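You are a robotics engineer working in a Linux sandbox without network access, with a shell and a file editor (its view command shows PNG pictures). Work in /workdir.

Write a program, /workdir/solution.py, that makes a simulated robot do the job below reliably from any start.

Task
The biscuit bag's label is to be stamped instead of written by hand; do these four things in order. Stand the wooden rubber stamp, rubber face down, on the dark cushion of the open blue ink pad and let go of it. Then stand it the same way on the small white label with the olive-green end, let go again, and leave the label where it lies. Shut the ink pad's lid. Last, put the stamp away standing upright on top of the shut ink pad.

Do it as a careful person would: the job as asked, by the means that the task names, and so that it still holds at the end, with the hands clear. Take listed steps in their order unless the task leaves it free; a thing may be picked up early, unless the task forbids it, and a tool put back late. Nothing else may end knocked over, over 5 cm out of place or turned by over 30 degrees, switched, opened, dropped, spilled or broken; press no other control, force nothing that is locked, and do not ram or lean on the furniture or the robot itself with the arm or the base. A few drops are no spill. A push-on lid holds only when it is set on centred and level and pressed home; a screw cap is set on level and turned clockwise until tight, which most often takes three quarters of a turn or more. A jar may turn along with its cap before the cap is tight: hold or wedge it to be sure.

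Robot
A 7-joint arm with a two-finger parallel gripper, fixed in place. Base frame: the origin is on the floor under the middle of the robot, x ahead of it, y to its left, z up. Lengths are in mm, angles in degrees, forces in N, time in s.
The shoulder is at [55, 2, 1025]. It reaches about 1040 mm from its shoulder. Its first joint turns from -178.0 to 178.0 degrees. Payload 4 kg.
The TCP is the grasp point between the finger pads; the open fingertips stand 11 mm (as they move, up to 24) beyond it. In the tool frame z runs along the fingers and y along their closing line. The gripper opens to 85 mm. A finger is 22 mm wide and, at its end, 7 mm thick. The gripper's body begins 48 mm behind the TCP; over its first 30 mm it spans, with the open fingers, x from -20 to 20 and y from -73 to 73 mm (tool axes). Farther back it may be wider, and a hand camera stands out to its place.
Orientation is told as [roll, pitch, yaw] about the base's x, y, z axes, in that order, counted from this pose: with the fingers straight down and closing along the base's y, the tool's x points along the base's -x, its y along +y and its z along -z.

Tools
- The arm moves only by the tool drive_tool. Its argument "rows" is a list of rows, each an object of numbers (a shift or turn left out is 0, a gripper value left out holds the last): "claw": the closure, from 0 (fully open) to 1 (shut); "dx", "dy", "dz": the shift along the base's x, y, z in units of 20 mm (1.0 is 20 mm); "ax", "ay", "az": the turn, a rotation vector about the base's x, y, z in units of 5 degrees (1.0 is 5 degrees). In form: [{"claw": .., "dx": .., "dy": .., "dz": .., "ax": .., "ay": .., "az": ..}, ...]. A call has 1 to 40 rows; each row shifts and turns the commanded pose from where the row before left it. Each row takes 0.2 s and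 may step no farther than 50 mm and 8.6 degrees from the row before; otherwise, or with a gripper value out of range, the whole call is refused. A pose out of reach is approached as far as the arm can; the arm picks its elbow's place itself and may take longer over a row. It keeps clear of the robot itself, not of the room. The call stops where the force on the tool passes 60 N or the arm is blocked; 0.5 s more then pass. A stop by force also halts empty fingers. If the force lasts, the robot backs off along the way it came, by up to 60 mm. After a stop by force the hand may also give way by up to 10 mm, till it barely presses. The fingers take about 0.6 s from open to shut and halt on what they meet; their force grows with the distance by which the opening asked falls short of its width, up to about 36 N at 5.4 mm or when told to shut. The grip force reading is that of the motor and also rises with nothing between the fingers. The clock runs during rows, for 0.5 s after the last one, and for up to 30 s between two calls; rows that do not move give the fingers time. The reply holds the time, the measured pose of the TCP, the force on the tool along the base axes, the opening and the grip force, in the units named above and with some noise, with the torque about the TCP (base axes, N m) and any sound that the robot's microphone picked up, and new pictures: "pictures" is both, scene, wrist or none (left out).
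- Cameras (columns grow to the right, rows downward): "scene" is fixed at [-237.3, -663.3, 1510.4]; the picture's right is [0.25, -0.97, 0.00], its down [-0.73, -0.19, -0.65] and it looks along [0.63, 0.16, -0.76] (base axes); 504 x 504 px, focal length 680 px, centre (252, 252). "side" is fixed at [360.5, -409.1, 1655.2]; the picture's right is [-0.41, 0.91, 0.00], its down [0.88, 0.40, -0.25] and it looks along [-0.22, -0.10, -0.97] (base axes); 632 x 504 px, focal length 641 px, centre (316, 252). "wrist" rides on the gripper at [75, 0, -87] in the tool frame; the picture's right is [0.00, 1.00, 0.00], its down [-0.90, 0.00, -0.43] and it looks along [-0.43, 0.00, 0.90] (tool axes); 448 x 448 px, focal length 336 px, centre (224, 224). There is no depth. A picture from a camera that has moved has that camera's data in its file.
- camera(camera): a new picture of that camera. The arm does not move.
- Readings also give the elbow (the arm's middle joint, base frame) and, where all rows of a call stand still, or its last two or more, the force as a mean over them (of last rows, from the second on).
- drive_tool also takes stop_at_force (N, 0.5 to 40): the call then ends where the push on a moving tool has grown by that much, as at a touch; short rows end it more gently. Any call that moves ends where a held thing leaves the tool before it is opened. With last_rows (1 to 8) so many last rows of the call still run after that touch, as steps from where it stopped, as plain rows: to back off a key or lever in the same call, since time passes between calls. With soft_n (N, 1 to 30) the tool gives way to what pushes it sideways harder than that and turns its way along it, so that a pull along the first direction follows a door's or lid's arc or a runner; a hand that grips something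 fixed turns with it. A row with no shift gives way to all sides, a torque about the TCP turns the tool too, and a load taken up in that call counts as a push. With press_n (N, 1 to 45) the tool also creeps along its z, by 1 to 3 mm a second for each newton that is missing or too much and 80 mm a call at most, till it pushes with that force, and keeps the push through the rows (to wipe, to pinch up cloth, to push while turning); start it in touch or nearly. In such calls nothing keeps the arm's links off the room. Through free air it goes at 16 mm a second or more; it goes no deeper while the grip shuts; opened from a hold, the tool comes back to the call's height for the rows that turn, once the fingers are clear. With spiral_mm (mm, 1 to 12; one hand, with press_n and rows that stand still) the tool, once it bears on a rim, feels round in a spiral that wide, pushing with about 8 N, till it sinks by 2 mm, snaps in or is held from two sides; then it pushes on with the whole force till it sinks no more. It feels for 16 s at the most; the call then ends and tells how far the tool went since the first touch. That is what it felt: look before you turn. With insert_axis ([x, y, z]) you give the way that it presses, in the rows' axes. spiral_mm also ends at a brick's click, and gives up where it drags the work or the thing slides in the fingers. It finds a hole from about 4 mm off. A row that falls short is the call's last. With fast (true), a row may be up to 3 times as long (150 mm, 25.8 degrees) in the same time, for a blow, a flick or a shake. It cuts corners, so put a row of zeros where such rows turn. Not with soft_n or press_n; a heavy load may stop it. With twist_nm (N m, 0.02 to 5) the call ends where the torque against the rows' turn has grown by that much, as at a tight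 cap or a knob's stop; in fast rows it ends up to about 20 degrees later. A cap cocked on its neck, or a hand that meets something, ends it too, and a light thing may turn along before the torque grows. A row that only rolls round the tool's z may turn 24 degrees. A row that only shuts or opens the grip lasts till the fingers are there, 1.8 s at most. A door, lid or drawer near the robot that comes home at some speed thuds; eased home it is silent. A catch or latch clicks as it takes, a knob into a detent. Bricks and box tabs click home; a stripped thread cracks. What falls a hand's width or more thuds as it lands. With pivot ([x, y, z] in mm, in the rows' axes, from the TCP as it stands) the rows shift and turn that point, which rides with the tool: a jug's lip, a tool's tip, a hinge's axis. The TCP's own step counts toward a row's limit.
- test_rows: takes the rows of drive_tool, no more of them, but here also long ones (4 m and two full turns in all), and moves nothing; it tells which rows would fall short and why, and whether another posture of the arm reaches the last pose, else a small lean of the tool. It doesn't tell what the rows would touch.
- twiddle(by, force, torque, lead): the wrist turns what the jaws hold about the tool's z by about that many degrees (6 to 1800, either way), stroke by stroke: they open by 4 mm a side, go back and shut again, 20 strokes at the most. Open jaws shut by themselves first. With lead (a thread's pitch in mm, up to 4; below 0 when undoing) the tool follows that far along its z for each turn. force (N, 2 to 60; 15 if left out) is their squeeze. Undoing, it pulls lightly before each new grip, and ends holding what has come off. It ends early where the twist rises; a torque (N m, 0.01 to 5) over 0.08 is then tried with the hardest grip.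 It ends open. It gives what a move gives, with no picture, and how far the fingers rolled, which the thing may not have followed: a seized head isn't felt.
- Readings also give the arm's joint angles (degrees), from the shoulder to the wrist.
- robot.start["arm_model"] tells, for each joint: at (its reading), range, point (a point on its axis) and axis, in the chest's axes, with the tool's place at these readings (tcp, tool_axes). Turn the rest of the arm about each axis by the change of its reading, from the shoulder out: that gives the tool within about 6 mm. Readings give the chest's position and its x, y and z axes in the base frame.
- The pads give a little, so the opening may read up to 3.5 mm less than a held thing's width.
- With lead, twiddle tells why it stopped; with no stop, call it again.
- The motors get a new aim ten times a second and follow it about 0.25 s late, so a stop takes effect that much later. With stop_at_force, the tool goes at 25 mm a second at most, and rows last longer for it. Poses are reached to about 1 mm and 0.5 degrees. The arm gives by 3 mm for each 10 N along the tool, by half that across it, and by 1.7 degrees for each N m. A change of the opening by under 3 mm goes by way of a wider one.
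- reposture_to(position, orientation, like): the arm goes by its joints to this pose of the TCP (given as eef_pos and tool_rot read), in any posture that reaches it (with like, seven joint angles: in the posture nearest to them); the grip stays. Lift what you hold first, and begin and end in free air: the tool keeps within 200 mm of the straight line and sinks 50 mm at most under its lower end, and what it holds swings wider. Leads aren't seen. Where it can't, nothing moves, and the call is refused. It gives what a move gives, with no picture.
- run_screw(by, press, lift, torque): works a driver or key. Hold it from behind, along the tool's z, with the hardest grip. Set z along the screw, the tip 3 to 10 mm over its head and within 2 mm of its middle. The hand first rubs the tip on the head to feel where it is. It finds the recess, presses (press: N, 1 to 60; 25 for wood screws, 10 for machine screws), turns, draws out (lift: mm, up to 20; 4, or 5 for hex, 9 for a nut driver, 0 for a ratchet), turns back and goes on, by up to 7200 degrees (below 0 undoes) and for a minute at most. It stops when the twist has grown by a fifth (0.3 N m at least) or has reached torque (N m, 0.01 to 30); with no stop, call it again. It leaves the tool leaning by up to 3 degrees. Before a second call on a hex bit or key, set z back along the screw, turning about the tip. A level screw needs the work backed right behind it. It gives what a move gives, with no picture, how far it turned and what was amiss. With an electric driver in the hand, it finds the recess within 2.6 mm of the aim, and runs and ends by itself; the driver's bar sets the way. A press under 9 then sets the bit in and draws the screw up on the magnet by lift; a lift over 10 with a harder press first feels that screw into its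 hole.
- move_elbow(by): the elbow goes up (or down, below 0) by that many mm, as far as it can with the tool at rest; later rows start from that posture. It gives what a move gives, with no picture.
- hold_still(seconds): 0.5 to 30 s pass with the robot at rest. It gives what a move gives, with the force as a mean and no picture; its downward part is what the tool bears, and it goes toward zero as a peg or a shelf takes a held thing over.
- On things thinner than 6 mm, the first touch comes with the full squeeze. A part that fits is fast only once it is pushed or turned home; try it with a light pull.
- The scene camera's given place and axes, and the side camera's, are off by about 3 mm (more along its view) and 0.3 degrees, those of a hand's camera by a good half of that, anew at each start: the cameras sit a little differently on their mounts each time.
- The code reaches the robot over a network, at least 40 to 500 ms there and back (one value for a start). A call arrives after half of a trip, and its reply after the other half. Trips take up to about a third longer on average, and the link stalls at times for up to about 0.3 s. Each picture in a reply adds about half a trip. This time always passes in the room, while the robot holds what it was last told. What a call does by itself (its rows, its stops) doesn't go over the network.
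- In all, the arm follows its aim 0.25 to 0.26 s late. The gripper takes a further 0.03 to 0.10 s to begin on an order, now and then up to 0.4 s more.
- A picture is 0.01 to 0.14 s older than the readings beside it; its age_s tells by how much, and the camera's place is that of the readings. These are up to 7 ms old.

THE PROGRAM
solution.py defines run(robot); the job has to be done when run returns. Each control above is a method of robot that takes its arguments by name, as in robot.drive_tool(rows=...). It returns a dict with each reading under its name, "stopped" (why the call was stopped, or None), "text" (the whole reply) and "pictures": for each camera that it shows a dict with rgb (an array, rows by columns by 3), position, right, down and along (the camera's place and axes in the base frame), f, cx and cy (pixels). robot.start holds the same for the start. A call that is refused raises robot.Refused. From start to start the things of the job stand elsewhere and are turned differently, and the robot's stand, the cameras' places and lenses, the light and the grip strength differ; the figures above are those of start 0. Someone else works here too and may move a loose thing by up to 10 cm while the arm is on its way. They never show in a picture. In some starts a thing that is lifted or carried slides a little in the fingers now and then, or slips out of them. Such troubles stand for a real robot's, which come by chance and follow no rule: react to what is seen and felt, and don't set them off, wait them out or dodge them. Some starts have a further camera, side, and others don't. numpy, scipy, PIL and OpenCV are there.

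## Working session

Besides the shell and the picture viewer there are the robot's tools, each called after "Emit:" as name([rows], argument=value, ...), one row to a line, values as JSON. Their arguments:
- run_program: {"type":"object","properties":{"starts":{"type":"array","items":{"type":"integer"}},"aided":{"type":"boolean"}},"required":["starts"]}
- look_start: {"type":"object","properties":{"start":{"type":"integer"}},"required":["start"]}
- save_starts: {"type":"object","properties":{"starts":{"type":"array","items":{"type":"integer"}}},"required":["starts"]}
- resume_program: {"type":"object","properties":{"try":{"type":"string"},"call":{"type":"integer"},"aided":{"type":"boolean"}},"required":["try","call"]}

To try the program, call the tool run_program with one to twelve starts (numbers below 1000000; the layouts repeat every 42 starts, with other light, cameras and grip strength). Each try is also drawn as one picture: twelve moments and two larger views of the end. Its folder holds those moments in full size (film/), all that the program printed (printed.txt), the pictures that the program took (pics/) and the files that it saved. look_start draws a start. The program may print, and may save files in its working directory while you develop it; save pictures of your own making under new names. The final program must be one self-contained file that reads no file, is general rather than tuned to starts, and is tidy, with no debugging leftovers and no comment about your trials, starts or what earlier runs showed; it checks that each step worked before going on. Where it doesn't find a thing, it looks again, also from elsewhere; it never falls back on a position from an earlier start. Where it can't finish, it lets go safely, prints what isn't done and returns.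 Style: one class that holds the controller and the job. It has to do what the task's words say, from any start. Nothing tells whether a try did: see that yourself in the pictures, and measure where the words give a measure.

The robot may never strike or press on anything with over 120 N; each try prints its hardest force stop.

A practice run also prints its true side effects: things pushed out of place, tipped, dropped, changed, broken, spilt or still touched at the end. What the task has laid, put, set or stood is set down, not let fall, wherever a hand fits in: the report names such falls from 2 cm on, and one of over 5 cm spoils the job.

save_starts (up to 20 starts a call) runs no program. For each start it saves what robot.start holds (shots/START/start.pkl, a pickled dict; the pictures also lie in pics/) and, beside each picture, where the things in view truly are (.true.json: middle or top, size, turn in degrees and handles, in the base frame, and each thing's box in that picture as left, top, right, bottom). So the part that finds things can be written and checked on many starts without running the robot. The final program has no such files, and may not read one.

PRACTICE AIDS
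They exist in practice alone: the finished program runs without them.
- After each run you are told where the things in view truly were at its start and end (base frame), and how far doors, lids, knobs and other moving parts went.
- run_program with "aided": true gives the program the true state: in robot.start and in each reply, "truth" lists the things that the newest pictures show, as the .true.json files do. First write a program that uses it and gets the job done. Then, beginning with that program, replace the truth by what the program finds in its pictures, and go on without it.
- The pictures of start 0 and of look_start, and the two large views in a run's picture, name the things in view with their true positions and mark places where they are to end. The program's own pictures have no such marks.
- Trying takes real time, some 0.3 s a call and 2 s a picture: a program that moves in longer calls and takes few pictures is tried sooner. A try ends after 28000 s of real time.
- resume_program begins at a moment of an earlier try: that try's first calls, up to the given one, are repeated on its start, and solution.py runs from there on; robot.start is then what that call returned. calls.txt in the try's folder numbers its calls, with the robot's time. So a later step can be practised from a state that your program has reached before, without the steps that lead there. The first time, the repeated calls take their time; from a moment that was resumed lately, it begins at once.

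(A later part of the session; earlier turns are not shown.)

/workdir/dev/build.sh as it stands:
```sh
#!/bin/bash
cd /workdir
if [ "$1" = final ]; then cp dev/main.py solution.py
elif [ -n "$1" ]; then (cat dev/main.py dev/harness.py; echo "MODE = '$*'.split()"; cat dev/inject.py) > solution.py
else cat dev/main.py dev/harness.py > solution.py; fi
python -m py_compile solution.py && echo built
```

```bash
cd /workdir; sed -n 800,1160p dev/main.py
```

```text
            room.viewed[cells] |= ~view.robot[at]
        self.uncarved = []
        back = 86 if self.lid > 100 else 46
        taken = [(self.pad, grid(range(-64, 65, 3), range(-44, back, 3), [0]))]
        if self.stamp is not None:
            taken.append((self.stamp, grid(range(-36, 37, 3), range(-21, 22, 3), [0])))
        for pose, footprint in taken:  # where these stand there is no other clutter
            cells = np.round((moved(pose, footprint) - room.low) / CELL).astype(int)
            room.free[tuple(np.clip(cells, 0, room.shape - 1)[:, :2].T)] = True
        solid = ~room.free & (room.suspect | ~room.viewed)
        solid[..., 0] = ndimage.binary_opening(solid[..., 0], np.ones((2, 2)))
        for layer in range(1, room.shape[2]):
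            below = solid[..., layer - 1]
            solid[..., layer] &= ndimage.binary_dilation(below) if layer % 2 else below
        rind = solid & ~ndimage.binary_erosion(solid, border_value=1)  # most often still air
        room.distance = CELL * (ndimage.distance_transform_edt(~solid) + rind / 2)

    def clearance(self, points, skip=()):
        """How far points are from the table, the clutter, the ink pad and the resting stamp."""
        height = points[..., 2] - self.table
        if self.map is None:
            return height - MAP_HEIGHT
        if self.uncarved:
            self.update_map()
        cells = np.clip(np.round((points - self.map.low) / CELL), 0, self.map.shape - 1)
        gap = self.map.distance[tuple(np.moveaxis(cells.astype(np.int32), -1, 0))]
        gap = np.hypot(gap, np.maximum(height - MAP_HEIGHT, 0))
        if "table" not in skip:
            gap = np.minimum(gap, height)
        boxes = [] if "pad" in skip else self.pad_boxes(self.pad, self.lid)
        if "stamp" not in skip and self.stamp is not None:
            length, width, top = BLOCK
            boxes += [(self.stamp, grid((-length, length), (-width, width), (0, top))),
                      (self.stamp, grid((-16, 16), (-16, 16), (top, KNOB[2] + KNOB_RADIUS)))]
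        for pose, box in boxes:
            corners = moved(pose, box)
            near = ((points > corners.min(0) - 45) & (points < corners.max(0) + 45)).all(-1)
            local = moved(np.linalg.inv(pose), points[near])
            outside = np.maximum(np.maximum(box.min(0) - local, local - box.max(0)), 0)
            gap[near] = np.minimum(gap[near], np.linalg.norm(outside, axis=-1))
        return gap

    def crowding(self, poses, body, margin, skip=()):
        """A cost for coming within the margin of anything; infinite at a touch."""
        gap = self.clearance(moved(poses, body), skip).min(-1)
        cost = 8 * (np.maximum(margin - gap, 0) / margin) ** 2 + 20 * (gap < 4)
        return np.where(gap < 2, np.inf, cost)

    # ----------------------------------------------------------------- the arm

    def tool_pose(self):
        pose = shift(self.reading["eef_pos"])
        angles = Rotation.from_euler("xyz", self.reading["tool_rot"], degrees=True)
        pose[:3, :3] = angles.as_matrix() @ READING_ZERO
        return pose

    def wrist_of(self, poses):
        return moved(poses, -self.hand_length * UP) - self.shoulder

    def roll_of(self, poses):
        """The hand's heading from its natural one, with the camera away from the robot."""
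        across, along = poses[..., :3, 0], poses[..., :3, 2]
        level = across + (UP - along) * across[..., 2:] / (along[..., 2:] - 1)
        return wrap(bearing(level) - bearing(self.wrist_of(poses)))

    def present_roll(self):
        last_joint = self.reading["joint angles"][6]
        return last_joint + wrap(self.roll_of(self.command) - last_joint)

    def strain(self, poses):
        """A cost for nearing the arm's limits, with the elbow up; infinite beyond them."""
        wrist = self.wrist_of(poses)
        span = np.linalg.norm(wrist, axis=-1)
        way = unit(wrist)
        cosine = np.clip((self.forearm ** 2 + span ** 2 - self.upper_arm ** 2)
                         / (2 * self.forearm * span), -1, 1)[..., None]
        forearm = way * cosine - unit(UP - way * way[..., 2:]) * np.sqrt(1 - cosine ** 2)
        along = poses[..., :3, 2]
        bend = np.degrees(np.arccos(np.clip((forearm * along).sum(-1), -1, 1)))
        hinge = unit(np.cross(along, forearm))
        twist = np.degrees(np.arccos(np.clip((hinge * poses[..., :3, 1]).sum(-1), -1, 1)))
        twist = np.maximum(twist, np.abs(self.roll_of(poses)))
        slack = self.upper_arm + self.forearm - span
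        cost = sum(np.maximum(excess, 0) ** 2 for excess in (
            (55 - slack) / 30, (bend - 90) / 15, (28 - bend) / 12, (twist - 110) / 35))
        return np.where((slack < 12) | (span < 300) | (bend > 112) | (twist > 162), np.inf, cost)

    def effort(self, poses):
        """A small cost for rolling the hand far from where it is."""
        return np.abs(self.roll_of(poses) - self.present_roll()) / 250

    def sweep(self, start, goal, start_roll):
        """A function that gives the poses at fractions of the way, and the angle turned.
        The hand rolls the way that keeps its last joint off its stops."""
        bearings = [bearing(self.wrist_of(pose)) for pose in (start, goal)]
        headings = np.array([bearings[0] + start_roll, bearings[0] + self.roll_of(goal)
                             + wrap(bearings[1] - bearings[0])])
        leans = np.array([turn_between(DOWNWARD, turn(z=-heading) @ pose)
                          for heading, pose in zip(headings, (start, goal))])

        def poses_at(fractions):
            return np.array([
                shift(mix @ [start[:3, 3], goal[:3, 3]]) @ turn(z=mix @ headings)
                @ turn(*(mix @ leans)) @ DOWNWARD for mix in np.c_[1 - fractions, fractions]])

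        return poses_at, abs(headings[1] - headings[0]) + np.linalg.norm(leans[1] - leans[0])

    def straight(self, goal, step):
        poses_at, angle = self.sweep(self.command, goal, self.present_roll())
        length = np.linalg.norm(goal[:3, 3] - self.command[:3, 3])
        count = int(np.ceil(max(length / step, angle / 5, 1)))
        return poses_at(np.arange(1, count + 1) / count)

    def route(self, goal, body, carrying):
        """Poses that lead to the goal round or over all that is in the way, or None."""
        poses_at, angle = self.sweep(self.command, goal, self.present_roll())
        way = goal[:3, 3] - self.command[:3, 3]
        count = int(np.ceil(max(np.linalg.norm(way) / 20, angle / 10, 1)))
        line = poses_at(np.arange(count + 1) / count)
        heading = bearing(way if np.hypot(*way[:2]) > 10 else self.wrist_of(goal))
        dips = np.arange(-32, 0, 8) if carrying else []  # a stamp that slips should not fall far
        sideways, lifts = np.arange(-140, 141, 20), np.r_[dips, 0:211:14]
        offsets = moved(turn(z=heading), grid([0], sideways, lifts))
        gap, strain = np.zeros((2, count + 1, len(offsets)))
        for i, pose in enumerate(line):
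            points = moved(pose, body)
            points = points[points[:, 2] < max(self.table + MAP_HEIGHT, points[:, 2].min()) + 40]
            gap[i] = self.clearance(points + offsets[:, None]).min(1)
            strain[i] = self.strain(np.array([shift(offset) @ pose for offset in offsets]))
        first = len(sideways) // 2 * len(lifts) + len(dips)
        last = first + count * len(offsets)
        least = min(8, gap.flat[first], gap.flat[last]) - 2
        margin = 30 if carrying else 40
        cost = (1 + 30 * (np.maximum(margin - gap, 0) / margin) ** 2 + np.minimum(strain, 30)
                + 1000 * (gap < least)).ravel()
        places = (line[:, None, :3, 3] + offsets).reshape(-1, 3)
        if carrying:
            heights = moved(line, body)[..., 2].min(1)[:, None] + offsets[:, 2] - self.table
            cost += self.fall_cost(heights.ravel()) + self.edge_cost(places)
        nodes = np.arange(len(cost)).reshape(count + 1, len(sideways), len(lifts))
        around = np.pad(nodes, 1, constant_values=-1)
        pairs = np.hstack([
            [nodes.ravel(), np.roll(around, move, (0, 1, 2))[1:-1, 1:-1, 1:-1].ravel()]
            for move in itertools.product((-1, 0), (-1, 0, 1), (-1, 0, 1))])
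        a, b = pairs[:, (pairs[1] >= 0) & (pairs[0] != pairs[1])]
        lengths = np.hypot(np.linalg.norm(places[a] - places[b], axis=1),
                           (b // len(offsets) - a // len(offsets)) * 2 * angle / count) + 1
        graph = sparse.csr_matrix((lengths * (cost[a] + cost[b]), (a, b)), (len(cost),) * 2)
        before = dijkstra(graph, indices=first, return_predecessors=True)[1]
        path = [last]
        while path[-1] != first:
            path.append(before[path[-1]])
        path = np.array(path[::-1])
        if gap.flat[path].min() < least:
            return None
        marks = np.c_[path // len(offsets) / count, offsets[path % len(offsets)]]
        marks[1:-1] = (marks[:-2] + 2 * marks[1:-1] + marks[2:]) / 4
        steps = np.diff(marks, axis=0)
        pace, spin = (14, 5) if carrying else (28, 7)
        rows = np.r_[0, np.cumsum(np.maximum(
            np.linalg.norm(steps[:, :1] * way + steps[:, 1:], axis=1) / pace,
            steps[:, 0] * angle / spin) + 1e-6)]
        speeds = np.r_[0.3, 0.65, np.ones(max(int(np.ceil(rows[-1])) - 1, 0)), 0.65, 0.3]
        ticks = np.cumsum(speeds) / speeds.sum() * rows[-1]
        marks = np.array([np.interp(ticks, rows, column) for column in marks.T]).T
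        poses = poses_at(marks[:, 0])
        poses[:, :3, 3] += marks[:, 1:]
        return poses

    def drive(self, poses, opening=None, picture=False, **options):
        """Run through the poses and come to rest. Gives the reason if the arm was stopped."""
        chain = [self.command, *poses, poses[-1]]
        rows = [dict(zip(("dx", "dy", "dz", "ax", "ay", "az"),
                         map(float, np.r_[(b - a)[:3, 3] / 20, turn_between(a, b) / 5])))
                for a, b in zip(chain, chain[1:])]
        if opening is not None:
            rows[0]["claw"] = 1 - opening / FULL_OPENING
        stopped = None
        while rows and not stopped:
            batch, rows = rows[:40], rows[40:]
            shown = {"pictures": "wrist"} if picture and not rows else {}
            reply = self.robot.drive_tool(rows=batch, **options, **shown)
            self.take_in(reply)
            stopped = reply["stopped"]
        astray = np.linalg.norm(self.tool_pose()[:3, 3] - chain[-1][:3, 3]) > 4
        self.command = self.tool_pose() if stopped or astray else chain[-1]
        if picture and (stopped or rows):
            self.take_in(self.robot.camera(camera="wrist"))
        return stopped

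    def grip(self, opening):
        self.drive([self.command] * 2, opening)

    def arrived(self, goal):
        return (np.linalg.norm(self.tool_pose()[:3, 3] - goal[:3, 3]) < 5
                and np.linalg.norm(turn_between(self.tool_pose(), goal)) < 4)

    def travel(self, goal, opening=None):
        """Go to the goal through free space and take a hand picture there."""
        carrying = self.held is not None
        body = self.hand_points(self.reading["width"])
        if carrying:
            body = np.vstack([body, moved(self.held, self.stamp_points(12))])
        elif abs(opening - self.reading["width"]) > 10:
            body = np.vstack([body, self.hand_points(opening)])
        for _ in range(2):
            if not carrying:
                self.mend_posture()
            poses = self.route(goal, body, carrying)
            if poses is None:
                return False
            self.drive(poses, opening, picture=True)
            if carrying and not self.holding():
                return False
            if self.arrived(goal) and (carrying or not self.flipped()):
                return True
        return self.arrived(goal)

    def flipped(self):
        """Whether the wrist bends the other way round, so that it rolls through another range."""
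        swivel, bend = self.reading["joint angles"][4:6]
        return bend < 0 and abs(swivel) > 90

    def mend_posture(self):
        """Keep the arm's links high above the things on the table, and its wrist the usual way."""
        if self.reading["elbow"][2] < self.shoulder[2] + 150:
            self.take_in(self.robot.move_elbow(by=200))
        if self.flipped():
            rise = max(self.table + MAP_HEIGHT + 80 - self.command[2, 3], 0)
            self.drive(self.straight(shift(rise * UP) @ self.command, 20))
            *arm, swivel, bend, roll = self.reading["joint angles"]
            with contextlib.suppress(self.robot.Refused):
                self.take_in(self.robot.reposture_to(
                    position=self.reading["eef_pos"], orientation=self.reading["tool_rot"],
                    like=[*arm, wrap(swivel + 180), -bend, wrap(roll + 180)]))
            self.command = self.tool_pose()

    def holding(self):
        if self.held is not None and abs(self.reading["width"] - self.grasp.width) > 9:
            print("The stamp has left the fingers.")
            self.stamp, self.held = self.tool_pose() @ self.held, None
            self.stamp[2, 3] = self.table
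        return self.held is not None

    def back_off(self, picture=True):
        """Draw the open hand back along its fingers."""
        self.drive(self.straight(self.command @ shift(-STAND_OFF * UP), 12), picture=picture)

    # ------------------------------------------------------- moving the stamp

    def seat(self, target):
        """The pose of the stamp standing squarely on the cushion, the label or the lid."""
        if target == "label":  # the stamp leans on its curled white end and must not lever it
            return self.label @ shift(CURL * UP) @ turn(y=-4)
        top = CUSHION[2] if target == "cushion" else HINGE[2] + LID_THICKNESS
        return self.pad @ shift(top * UP)

    @staticmethod
    def skew_cost(target, skew):
        """A cost for the stamp standing turned from square."""
        skew = np.abs(wrap(skew, 180))
        return np.minimum(skew / 7, 4 + skew / 20) if target == "label" else (skew / 32) ** 2

    def stands_on(self, target):
        offset = moved(np.linalg.inv(self.seat(target)), self.stamp[:3, 3])
        allowed = (7, 7, 8) if target == "label" else (17, 13, 8)
        return self.stamp[2, 2] > 0.985 and (np.abs(offset) < allowed).all()

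    @staticmethod
    def grasp_poses(attitudes, point, depth):
        """Tool poses with a point of the stamp this far beyond the grasp point."""
        poses = np.array(attitudes)
        poses[..., :3, 3] = point - depth * poses[..., :3, 2]
        return poses

    def grasp_cost(self, poses):
        """How hard it is to come and go at these poses with the fingers open."""
        body = self.hand_points(OPENING)
        lean = np.linalg.norm(poses[..., :2, 2], axis=-1)
        failed = sum((np.abs(poses - pose) < (0.3, 0.3, 0.3, 25)).all((-1, -2))
                     for pose in self.failures)
        return (np.maximum(self.strain(poses), self.strain(shift(2 * HOVER * UP) @ poses))
                + self.crowding(poses, body, 30, ("stamp", "table"))
                + self.crowding(poses @ shift(-STAND_OFF * UP), body, 30, ("stamp",)) / 2
                + np.where(moved(poses, body)[..., 2].min(-1) < self.table + 2, np.inf, 0)
                + lean ** 2 + 6 * poses[..., 2, 1] ** 2 + 30 * poses[..., 2, 1] ** 4
                + 15 * failed)

    def plan_transfer(self, target):
        """The grasp on the standing stamp and its skew on the target. On the cushion the skew
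        is chosen so that the next move, to the label, is an easy one too."""
        def survey(seat):
            poses = self.grasp_poses(self.attitudes, moved(seat, KNOB), DEPTHS)
            return SimpleNamespace(poses=poses, cost=self.grasp_cost(poses),
                                   roll=self.roll_of(poses), yaw=bearing(seat[:3, 0]))

        def links(source, sink, change):
            """The cost of each grasp when the stamp is turned by so much on its way."""
            later = (np.arange(len(HEADINGS)) + round(change / HEADING_STEP)) % len(HEADINGS)
            return source.cost + sink.cost[later] + ((sink.roll[later] - source.roll) / 130) ** 2

        source, sink = survey(self.stamp), survey(self.seat(target))
        source.cost += self.effort(source.poses)
        onward = np.zeros(len(HEADINGS))
        if target == "cushion":
            label = survey(self.label)
            onward = [min(self.skew_cost("label", last)
                          + links(sink, label, label.yaw + last - sink.yaw - skew).min()
                          for last in HEADINGS) for skew in HEADINGS]
        cost = np.array([links(source, sink, sink.yaw + skew - source.yaw)
                         + self.skew_cost(target, skew) + min(later, 30)
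                         for skew, later in zip(HEADINGS, onward)])
        if not np.isfinite(cost.min()):
            return None
        skew, heading, lean = np.unravel_index(cost.argmin(), cost.shape)
        return SimpleNamespace(attitude=source.poses[heading, lean], depth=DEPTHS[lean], hold=KNOB,
                               width=GRIPPED, fallen=False, skew=HEADINGS[skew])

    def hold_point(self, hold):
        """Where a point of the resting stamp is, no lower than the table lets it be."""
        return np.maximum(moved(self.stamp, hold), (-np.inf, -np.inf, self.table + BLOCK[1] + 1))

    def fallen_grasps(self):
        """Ways to take the fallen stamp, by its knob or by an end of its block, with costs."""
        axis = self.stamp[:3, 2]
        heading = turn(z=bearing(axis))
        holds = [(KNOB, GRIPPED, [heading @ turn(z=side + aside) @ turn(y=-pitch) @ DOWNWARD
                                  for side, aside, pitch
                                  in grid((0, 180), range(-30, 31, 10), range(-60, 61, 10))])]
        sloped = heading @ turn(y=-np.degrees(np.arcsin(axis[2])))
        for end in (-1, 1):
            if end * self.stamp[2, 0] > -0.3:
                holds.append((np.array([end * (BLOCK[0] - 4), 0, BLOCK[2] / 2]), BLOCK[2],
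                              [sloped @ turn(z=side) @ turn(y=-pitch) @ DOWNWARD
                               for side, pitch in grid((90, 270), (-20, -10, 0, 10, 20))]))
        for hold, width, attitudes in holds:
            attitudes, point = np.array(attitudes), self.hold_point(hold)
            tips = moved(attitudes, np.vstack(self.hand_boxes(width)[:8:4]))[..., 2].min(1)
            depths = np.maximum((self.table + 1.5 - point[2] - tips) / -attitudes[:, 2, 2], 8)
            poses = self.grasp_poses(attitudes, point, depths[:, None])
            costs = self.grasp_cost(poses) + self.effort(poses) + (depths / 10) ** 2
            costs += 2 * (poses[:, 2, 0] < -0.1)  # the camera sees better from above
            costs += 20 * (poses[:, :3, 1] @ axis) ** 2 if hold is KNOB else 4
            x, y, z = moved(np.linalg.inv(poses) @ self.stamp, self.stamp_points(8)).T
            at_palm = (abs(x) < 24) & (z < -35)
            at_fingers = (abs(x) < 15) & (abs(y) > OPENING / 2 - 4) & (z < 22)
            for i in np.flatnonzero(np.isfinite(costs) & ~(at_palm | at_fingers).any(0)):
                yield costs[i], SimpleNamespace(attitude=poses[i], depth=depths[i], hold=hold,
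                                                width=width, fallen=True)

    def plan_raising(self):
        """A grasp on the fallen stamp after which the hand can hold it upright. Failing that,
        one by which it can be laid out in the open, where the next grasp will be easier."""
        seats = self.free_spot() @ np.array([turn(z=yaw) for yaw in range(0, 360, 30)])
        seats = seats @ np.linalg.inv(self.stamp)
        plans = []
        for cost, plan in self.fallen_grasps():
            raising = self.grasp_cost(seats @ plan.attitude).min() if plan.hold is KNOB else np.inf
            plan.upright = raising < 20
            plans.append((cost + min(raising, 20), plan))
        return min(plans, key=score_of, default=(np.inf, None))[1]
```

```bash
cd /workdir; sed -n 1160,1520p dev/main.py
```

```text
        return min(plans, key=score_of, default=(np.inf, None))[1]

    def free_spot(self):
        """A pose on the bare table near the stamp, away from its edge and from all things."""
        here = (self.stamp if self.held is None else self.command)[:3, 3]
        spots = np.array([shift((here[0] + x, here[1] + y, self.table))
                          for x, y in grid(*[range(-160, 161, 20)] * 2)])
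        places = spots[:, :3, 3]
        room = np.vstack([ring(45, 12), ring(70, 90)])
        cost = (self.crowding(spots, room, 40, ("stamp", "table"))
                + np.linalg.norm((places - here)[:, :2], axis=1) / 100 + self.edge_cost(places)
                + 50 * (np.linalg.norm(places - self.label[:3, 3], axis=1) < 75)
                + np.maximum(np.linalg.norm((places - self.shoulder)[:, :2], axis=1) - 680, 0) / 50)
        return spots[cost.argmin()]

    def pick(self, plan):
        """Take the stamp and lift it. Gives up if it is not where it was."""
        def grasp():
            return self.grasp_poses(plan.attitude, self.hold_point(plan.hold), plan.depth)

        def still_there():
            before = self.stamp
            return (self.see("stamp") and np.linalg.norm(moved(self.stamp - before, KNOB)) < 15
                    and self.stamp[:3, 2] @ before[:3, 2] > 0.9)

        self.failures.append(grasp())  # until it has worked
        if not (self.travel(grasp() @ shift(-STAND_OFF * UP), OPENING) and still_there()):
            return False
        stopped = self.drive(self.straight(grasp(), 6), picture=True, stop_at_force=6)
        if stopped or not still_there():
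            self.back_off()
            return False
        error = (grasp() - self.tool_pose())[:3, 3]
        self.drive(self.straight(shift(error) @ self.command, 4), stop_at_force=6)
        self.grip(plan.width + 7)
        self.grip(0)
        if abs(self.reading["width"] - plan.width) > 4:
            self.grip(OPENING)
            self.back_off()
            return False
        self.failures.pop()
        self.held = self.gripped = np.linalg.inv(self.tool_pose()) @ self.stamp
        self.stamp, self.grasp = None, plan
        self.drive(self.straight(shift(HOVER * UP) @ self.command, 5), picture=True)
        if not self.holding():
            return False
        self.note_grip()
        return True

    def note_grip(self):
        """Measure how the stamp has come to sit in the fingers."""
        self.see_held(play=1.5)
        aside = np.clip(moved(self.held, self.grasp.hold)[1], -4, 4)  # in truth they centre it
        self.squint += 0 if self.grasp.fallen else aside
        self.held = self.gripped = shift((0, -aside, 0)) @ self.held

    def laying_pose(self, spot):
        """The tool pose that lays the fallen stamp on the spot, its knob toward the robot."""
        stamp = self.grounded(self.tool_pose() @ self.held)
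        poses = np.array([spot @ turn(z=angle) @ stamp for angle in HEADINGS])
        awry = wrap(bearing(poses[:, :3, 2]) - bearing(self.shoulder - spot[:3, 3]))
        poses = poses @ np.linalg.inv(self.held)
        cost = self.grasp_cost(poses) + self.effort(poses) + (awry / 35) ** 2
        return poses[cost.argmin()] if np.isfinite(cost.min()) else None

    def setting_pose(self, seat, target=None, skew=0):
        """The tool pose that stands the held stamp on the seat, as near the skew as is easy.
        In a tight place it may come down on an edge, from which it settles by itself."""
        options = grid(skew + HEADINGS, (0, -5, 5), (0, -4))
        skews, tilts = options[:, 0], np.abs(options[:, 1:]).sum(1)
        poses = np.array([seat @ turn(x, y) @ turn(z=angle) for angle, x, y in options])
        poses = poses @ np.linalg.inv(self.held)
        cost = self.grasp_cost(poses) + self.effort(poses) + tilts / 1.5
        if target:
            cost += self.skew_cost(target, skews) + np.abs(wrap(skews - skew)) / 8
        return poses[cost.argmin()] if np.isfinite(cost.min()) else None

    def peeking_pose(self, goal, seat, failed):
        """A pose near the goal from which the hand camera sees the seat past the held stamp."""
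        offsets = grid(range(-75, 76, 15), range(-75, 76, 15), (HOVER, 36, 50))
        poses = np.array([shift(offset) @ goal for offset in offsets])
        eye = SimpleNamespace(**vars(self.views["wrist"]))
        eye.origin, eye.axes = self.eye[:3, 3], self.eye[:3, :3].T
        hidden = grown(self.silhouette(eye, self.stamp_parts(self.held, eye)), 12) | eye.robot
        spots = moved(seat, grid(np.linspace(-28, 28, 8), (-13, 0, 13), [0]))
        pixels = self.project(eye, moved(np.linalg.inv(poses), spots))
        blind = ndimage.map_coordinates(hidden.astype(np.uint8), pixels.T[::-1], order=0, cval=1)
        body = np.vstack([self.hand_points(GRIPPED), moved(self.held, self.stamp_points(12))])
        cost = (12 * blind.mean(0) + self.strain(poses) + self.crowding(poses, body, 25)
                + np.linalg.norm(offsets, axis=1) / 50 + self.edge_cost(poses[:, :3, 3])
                + self.fall_cost(seat[2, 3] + offsets[:, 2] - self.table)
                + np.linalg.norm((poses - self.command)[:, :3, 3], axis=1) / 100)
        for pose in failed:
            cost += 20 * (np.linalg.norm((poses - pose)[:, :3, 3], axis=1) < 40)
        return poses[cost.argmin()]

    def place(self, target, skew):
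        """Carry the stamp over, looking at it and at the target on the way, and set it down."""
        thing = "label" if target == "label" else "pad"
        sighted, failed = False, []
        for _ in range(ATTEMPTS):
            seat = self.seat(target)
            goal = self.setting_pose(seat, target, skew)
            if goal is None or len(failed) > 2:
                return False
            x, y, z = (np.linalg.inv(seat) @ self.tool_pose() @ self.held)[:3, 3]
            turned = np.linalg.norm(turn_between(self.command, goal))
            stop = shift(HOVER * UP) @ goal if sighted else self.peeking_pose(goal, seat, failed)
            if sighted and np.hypot(x, y) < 6 and z < HOVER + 8 and turned < 12:
                if self.set_down(goal):
                    return True
            elif not self.travel(stop):
                return False
            if not self.holding():
                return False
            self.see_held()
            if self.see(thing):
                sighted = np.linalg.norm((self.seat(target) - seat)[:3, 3]) < 15
            elif self.has_moved(thing):
                sighted = False
            elif not sighted:
                failed.append(stop)
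        return False

    def set_down(self, goal):
        """Lower the stamp until it bears, let go and draw back."""
        stopped = self.drive(self.straight(shift(-18 * UP) @ goal, 2.5), stop_at_force=4)
        if not self.holding():
            return False
        tool = self.tool_pose()
        hemmed_in = self.clearance(moved(tool, self.hand_points(GRIPPED)), ("table",)).min() < 22
        if not stopped or (hemmed_in and tool[2, 3] > goal[2, 3] + 9):  # the hand may have touched
            self.failures.append(goal)
            self.drive(self.straight(shift(HOVER * UP) @ goal, 5), picture=True)
            return False
        self.let_go()
        return True

    def let_go(self):
        self.stamp, self.held = self.tool_pose() @ self.held, None
        self.grip(OPENING)
        self.back_off()

    def put_down(self, seat, pose_for):
        """If the stamp is still held, try to set it down on the seat as the function says."""
        goal = pose_for(seat) if self.holding() else None
        for _ in range(2):
            if goal is None or not self.travel(shift(HOVER * UP) @ goal):
                return
            self.see_held()
            goal = pose_for(seat)
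            if goal is not None and self.arrived(shift(HOVER * UP) @ goal):
                break
        if goal is not None:
            self.set_down(goal)

    def put_aside(self, upright=True):
        """If the stamp is still held, stand it on the bare table, or else lay it there.
        As a last resort, lower it where it is."""
        if upright and self.holding():
            self.put_down(self.free_spot(), self.setting_pose)
        if self.holding():
            self.put_down(self.free_spot(), self.laying_pose)
        if self.holding():
            self.drive(self.straight(shift(-(MAP_HEIGHT + 50) * UP) @ self.command, 4),
                       stop_at_force=4)
            self.let_go()

    def transfer(self, target):
        """One attempt to stand the stamp on the target. Tells whether it is seen standing there."""
        for looked_again in (False, True):
            standing = self.stamp[2, 2] > STANDING
            plan = self.plan_transfer(target) if standing else self.plan_raising()
            if plan is not None:
                break
            if looked_again:
                raise RuntimeError(f"there is no clear way to bring the stamp to the {target}")
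            for place in (self.seat(target), self.stamp):
                self.look_round(place[:3, 3])
            self.find("stamp", fresh=True)
        origin = self.stamp
        placed = self.pick(plan) and standing and self.place(target, plan.skew)
        if standing and target != "lid":  # the label is not to be stamped twice
            self.put_down(origin, self.setting_pose)
        self.put_aside(standing or plan.upright)
        if self.reading["width"] < OPENING - 10:
            self.back_off()
        if not (placed and self.see("stamp")):
            self.find("stamp", fresh=True)
        if placed and self.stands_on(target):
            if target == "label":  # the stamp covers it, so a label in sight has been missed
                return not (self.see("label") or self.has_moved("label")) or self.stands_on(target)
            self.see("pad")
            return self.stands_on(target)
        thing = "label" if target == "label" else "pad"
        if thing == "pad" or np.linalg.norm((self.stamp - self.label)[:2, 3]) > 60:
            self.find(thing, fresh=True)
        return False

    # ------------------------------------------------------------------ the lid

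    def lid_arcs(self, attitudes):
        """For each attitude, a pose short of the lid and then those at which the shut fingers
        bear on its outside, all the way round; and how far the tip then stands off the lid."""
        tip, reach = np.array([0.0, 0.0, 24.0]), 54.0
        fingers = np.vstack([filled(box, 4) for box in self.hand_boxes(0)[:8]]) - tip
        angles = np.linspace(self.lid + 12, 0, int(self.lid / 5) + 4)
        poses = np.repeat(attitudes[:, None], len(angles), 1)
        along, hooks = attitudes[:, :3, 2], np.zeros(poses.shape[:2])
        for i, angle in enumerate(angles):
            lid = self.pad_boxes(self.pad, angle)[2][0]
            local = fingers @ np.swapaxes(lid[:3, :3].T @ attitudes[:, :3, :3], 1, 2)
            hooks[:, i] = -np.where(local[..., 1] > reach - LID_LENGTH - 1, local[..., 2], 0).min(1)
            places = moved(lid, np.outer(LID_THICKNESS + hooks[:, i], UP) - (0, reach, 0))
            sunk = np.maximum(self.table + 14 - places[:, 2:], 0)
            poses[:, i, :3, 3] = places + along * (sunk / along[:, 2:] - tip[2])
        return np.concatenate([poses[:, :1] @ shift(-45 * UP), poses], 1), hooks.max(1)

    def plan_push(self):
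        """The attitude of the fingers on the lid, and how far from its middle they bear."""
        attitudes = self.mild_attitudes
        poses, hooks = self.lid_arcs(attitudes)
        ease = (self.strain(poses).max(1) + self.effort(poses[:, 0]) + (hooks / 14) ** 2
                + 2 * (attitudes[:, :2, 2] ** 2).sum(1) + 12 * attitudes[:, 2, 1] ** 2)
        easiest, body = ease.argsort()[:300], self.hand_points(0)
        samples = poses[easiest][:, np.r_[0, 1:poses.shape[1]:4]]
        least, plan = np.inf, None
        for aside in (0, -20, 20, -38, 38):
            cost = ease[easiest] + (aside / 22) ** 2
            if cost.min() < least:
                cost += self.crowding(shift(aside * self.pad[:3, 0]) @ samples, body, 30,
                                      ("pad", "table")).max(1)
            if cost.min() < least:
                least, plan = cost.min(), (attitudes[easiest[cost.argmin()]], aside)
        return plan

    def pad_gone(self, lid):
        """Whether a camera shows something else where the pad should lie, its lid at this angle."""
        lengthwise = range(-50, 51, 10)
        points = np.vstack([
            moved(self.pad, grid(lengthwise, range(-30, 31, 10), [PAD[2]])),
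            moved(self.pad_boxes(self.pad, lid)[2][0],
                  grid(lengthwise, range(-50, 0, 10), [LID_THICKNESS / 2]))])
        for name in ["wrist", *self.fixed_pictures()]:
            view = self.views[name]
            slack = min(6 * self.scale(view, self.pad[:3, 3]), 20)
            other = ~grown(view.blue > 0, slack) & ~self.pad_cover(view)
            pixels = self.project(view, points).T[::-1]
            if ndimage.map_coordinates(other.astype(np.uint8), pixels, order=0).sum() > 12:
                return True
        return False

    def push_lid(self, wary):
        """One attempt to shut the lid with the fingertips. Tells how it ended."""
        def arc():
            return shift(aside * self.pad[:3, 0]) @ self.lid_arcs(attitude[None])[0][0]

        plan, before = self.plan_push(), self.pad
        if plan is None:
            self.look_round(moved(self.pad, 1.5 * HINGE))
            return "not begun"
        attitude, aside = plan
        if not self.travel(arc()[0], 0):
            return "not begun"
        if self.see("pad", shown=0.25) and np.abs(self.pad - before)[:3].max() > 10:
            return "not begun"
        outcome = self.lead_lid(arc(), wary)
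        self.back_off(picture=False)
        return outcome

    def lead_lid(self, arc, wary):
        """Go behind the lid, lead it round its hinge and press it home. If wary, make sure
        before and after the first touch that the pad is still there."""
        stages, rest = [(self.straight(arc[1], 6), self.lid)], arc[2:]
        if self.lid > 40:
            stages, rest = stages + [(arc[2:7], self.lid - 12)], arc[7:]
        for path, lid in stages:
            if self.drive(path, picture=True, stop_at_force=8):
                return "stopped short"
            if wary and self.pad_gone(lid):
                return "broken off"
        press = [shift(-depth * UP) @ arc[-1] for depth in np.arange(1.5, 12, 1.5)]
        stopped = self.drive([*rest, *press], stop_at_force=8)
        home = np.linalg.norm((self.tool_pose() - arc[-1])[:3, 3]) < 9
        self.drive(self.straight(shift(15 * UP) @ self.command, 8))
        return "pressed home" if stopped and home else "stopped short"

    # ------------------------------------------------------------------ the job

    def look_round(self, point):
        """Look at a place from several sides, to tell free space from clutter's shadows."""
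        outward = unit(point - self.shoulder)[:2]
        aside = outward[::-1] * [1, -1] * np.copysign(1, self.present_roll())
        for slant in (0.3 * outward + 0.8 * aside, 0.5 * outward, 0.3 * outward - 0.8 * aside):
            self.look_at(np.append(point[:2], self.table + 70), 300, slant)

    def take_stock(self):
        for thing in ("pad", "label", "stamp"):
            self.find(thing)
        self.open_map()
        for place in (self.label[:3, 3], moved(self.pad, 1.5 * HINGE), self.stamp[:3, 3]):
            if self.clearance(place[None] + 60 * UP, ("table", "pad", "stamp"))[0] < 90:
                self.look_round(place)

    def ink_stamp(self):
        if not any(self.transfer("cushion") for _ in range(ATTEMPTS)):
            raise RuntimeError("the stamp would not stand on the cushion")

    def stamp_label(self):
        for _ in range(ATTEMPTS):
            if self.transfer("label"):
                return
            if not self.stands_on("cushion"):  # it has stood elsewhere and lost ink
                self.ink_stamp()
        raise RuntimeError("the stamp would not stand on the label")

    def shut_lid(self):
        self.find("pad", fresh=True)
        wary = True
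        for _ in range(ATTEMPTS):
            before, outcome = self.pad, self.push_lid(wary)
            if outcome == "pressed home":
                self.lid = 0.0
            self.find("pad", fresh=True)
            if self.lid < (15 if outcome == "pressed home" else 4):
                self.lid, self.shut = 0.0, True
                return
            if outcome == "broken off":  # a false alarm is not heeded twice
                wary = np.abs(self.pad - before)[:3].max() > 12
        raise RuntimeError("the lid would not shut")

    def put_away(self):
        if not any(self.transfer("lid") for _ in range(ATTEMPTS)):
            raise RuntimeError("the stamp would not stand on the lid")

    def withdraw(self):
        """Set down what is still held, and take the hand well clear."""
        self.put_aside()
        self.drive(self.straight(self.command @ shift(-STAND_OFF * UP), 15))

    def run(self):
        steps = [(self.take_stock, "find the ink pad, the label and the stamp"),
                 (self.ink_stamp, "stand the stamp on the cushion"),
                 (self.stamp_label, "stand the stamp on the label"),
                 (self.shut_lid, "shut the lid"),
                 (self.put_away, "stand the stamp on the shut ink pad")]
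        try:
            while steps:
                steps[0][0]()
                print(f"Done: {steps.pop(0)[1]}.")
        except Exception as trouble:  # whatever it is, the hand has to let go safely
            print(f"Stopped: {trouble}. Not done: {'; '.join(name for _, name in steps)}.")
        self.withdraw()


def run(robot):
    StampJob(robot).run()
```

```bash
cd /workdir; sed -i 's/  # in truth they centre it/  # the fingers centre it/' dev/main.py; grep -n "fingers centre" dev/main.py; awk 'length>100' dev/main.py | wc -l; dev/build.sh final; cp dev/main.py dev/main_v36.py; cmp dev/main.py solution.py && echo same; python - <<'E'
used=set(range(42))|{69,100,101,102,103,104,107,108,110,111,112,153,195,237,279,1301,2468,5077,9123,20011,33333,47001,123456,777001}|set(range(840,892))
print([ (s,s%42) for s in range(4200,4242) if s not in used][:3])
E
```

```text
1212:        aside = np.clip(moved(self.held, self.grasp.hold)[1], -4, 4)  # the fingers centre it
0
built
same
[(4200, 0), (4201, 1), (4202, 2)]
```

Emit:
run_program(starts=[4212])

```text
start 4212: the program ran to its end; ended at 197 s after 63 calls; force stops 0; side effects: none; picture: runs/036_start4212/film.png
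truly, at the start (base frame, mm): rubber stamp middle [61.0, -486.0, 789.0], turned 79.0 degrees; ink pad middle [332.0, -374.0, 757.0], turned -113.0 degrees; sticky label middle [26.0, -741.0, 752.0], turned 50.0 degrees; ink pad lid middle [385.0, -396.0, 788.0], turned to 115.1 degrees (shut 0.0, open 180.0); blue marker pen middle [198.0, -716.0, 822.0], turned -102.0 degrees; mesh pen holder middle [160.0, -717.0, 796.0], turned -131.0 degrees; backing paper middle [26.0, -741.0, 750.0], turned 50.0 degrees; blue marker cap middle [187.0, -727.0, 768.0], turned -102.0 degrees
truly, at the end (base frame, mm): rubber stamp middle [331.0, -375.0, 805.0], turned 68.0 degrees; ink pad middle [331.0, -374.0, 757.0], turned -112.0 degrees; sticky label middle [26.0, -741.0, 752.0], turned 50.0 degrees; ink pad lid middle [331.0, -374.0, 765.0], turned to -0.0 degrees (shut 0.0, open 180.0); tongs middle [655.0, -265.0, 765.0], turned -129.0 degrees; kitchen scale tare button middle [624.0, -498.0, 769.0], slid to -0.0 (shut 0.0, open 2.0); blue marker pen middle [198.0, -716.0, 822.0], turned -102.0 degrees
truly, parts that move: ink pad lid turns from 0 (shut) to 180 (open) degrees: 115.1 at the start, -0 to 115.2 on the way, -0 at the end; kitchen scale tare button slides from 0 (shut) to 2 (open) mm: -0 at the start, -0 to -0 on the way, -0 at the end
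Done: find the ink pad, the label and the stamp.
Done: stand the stamp on the cushion.
Done: stand the stamp on the label.
Done: shut the lid.
Done: stand the stamp on the shut ink pad.
```

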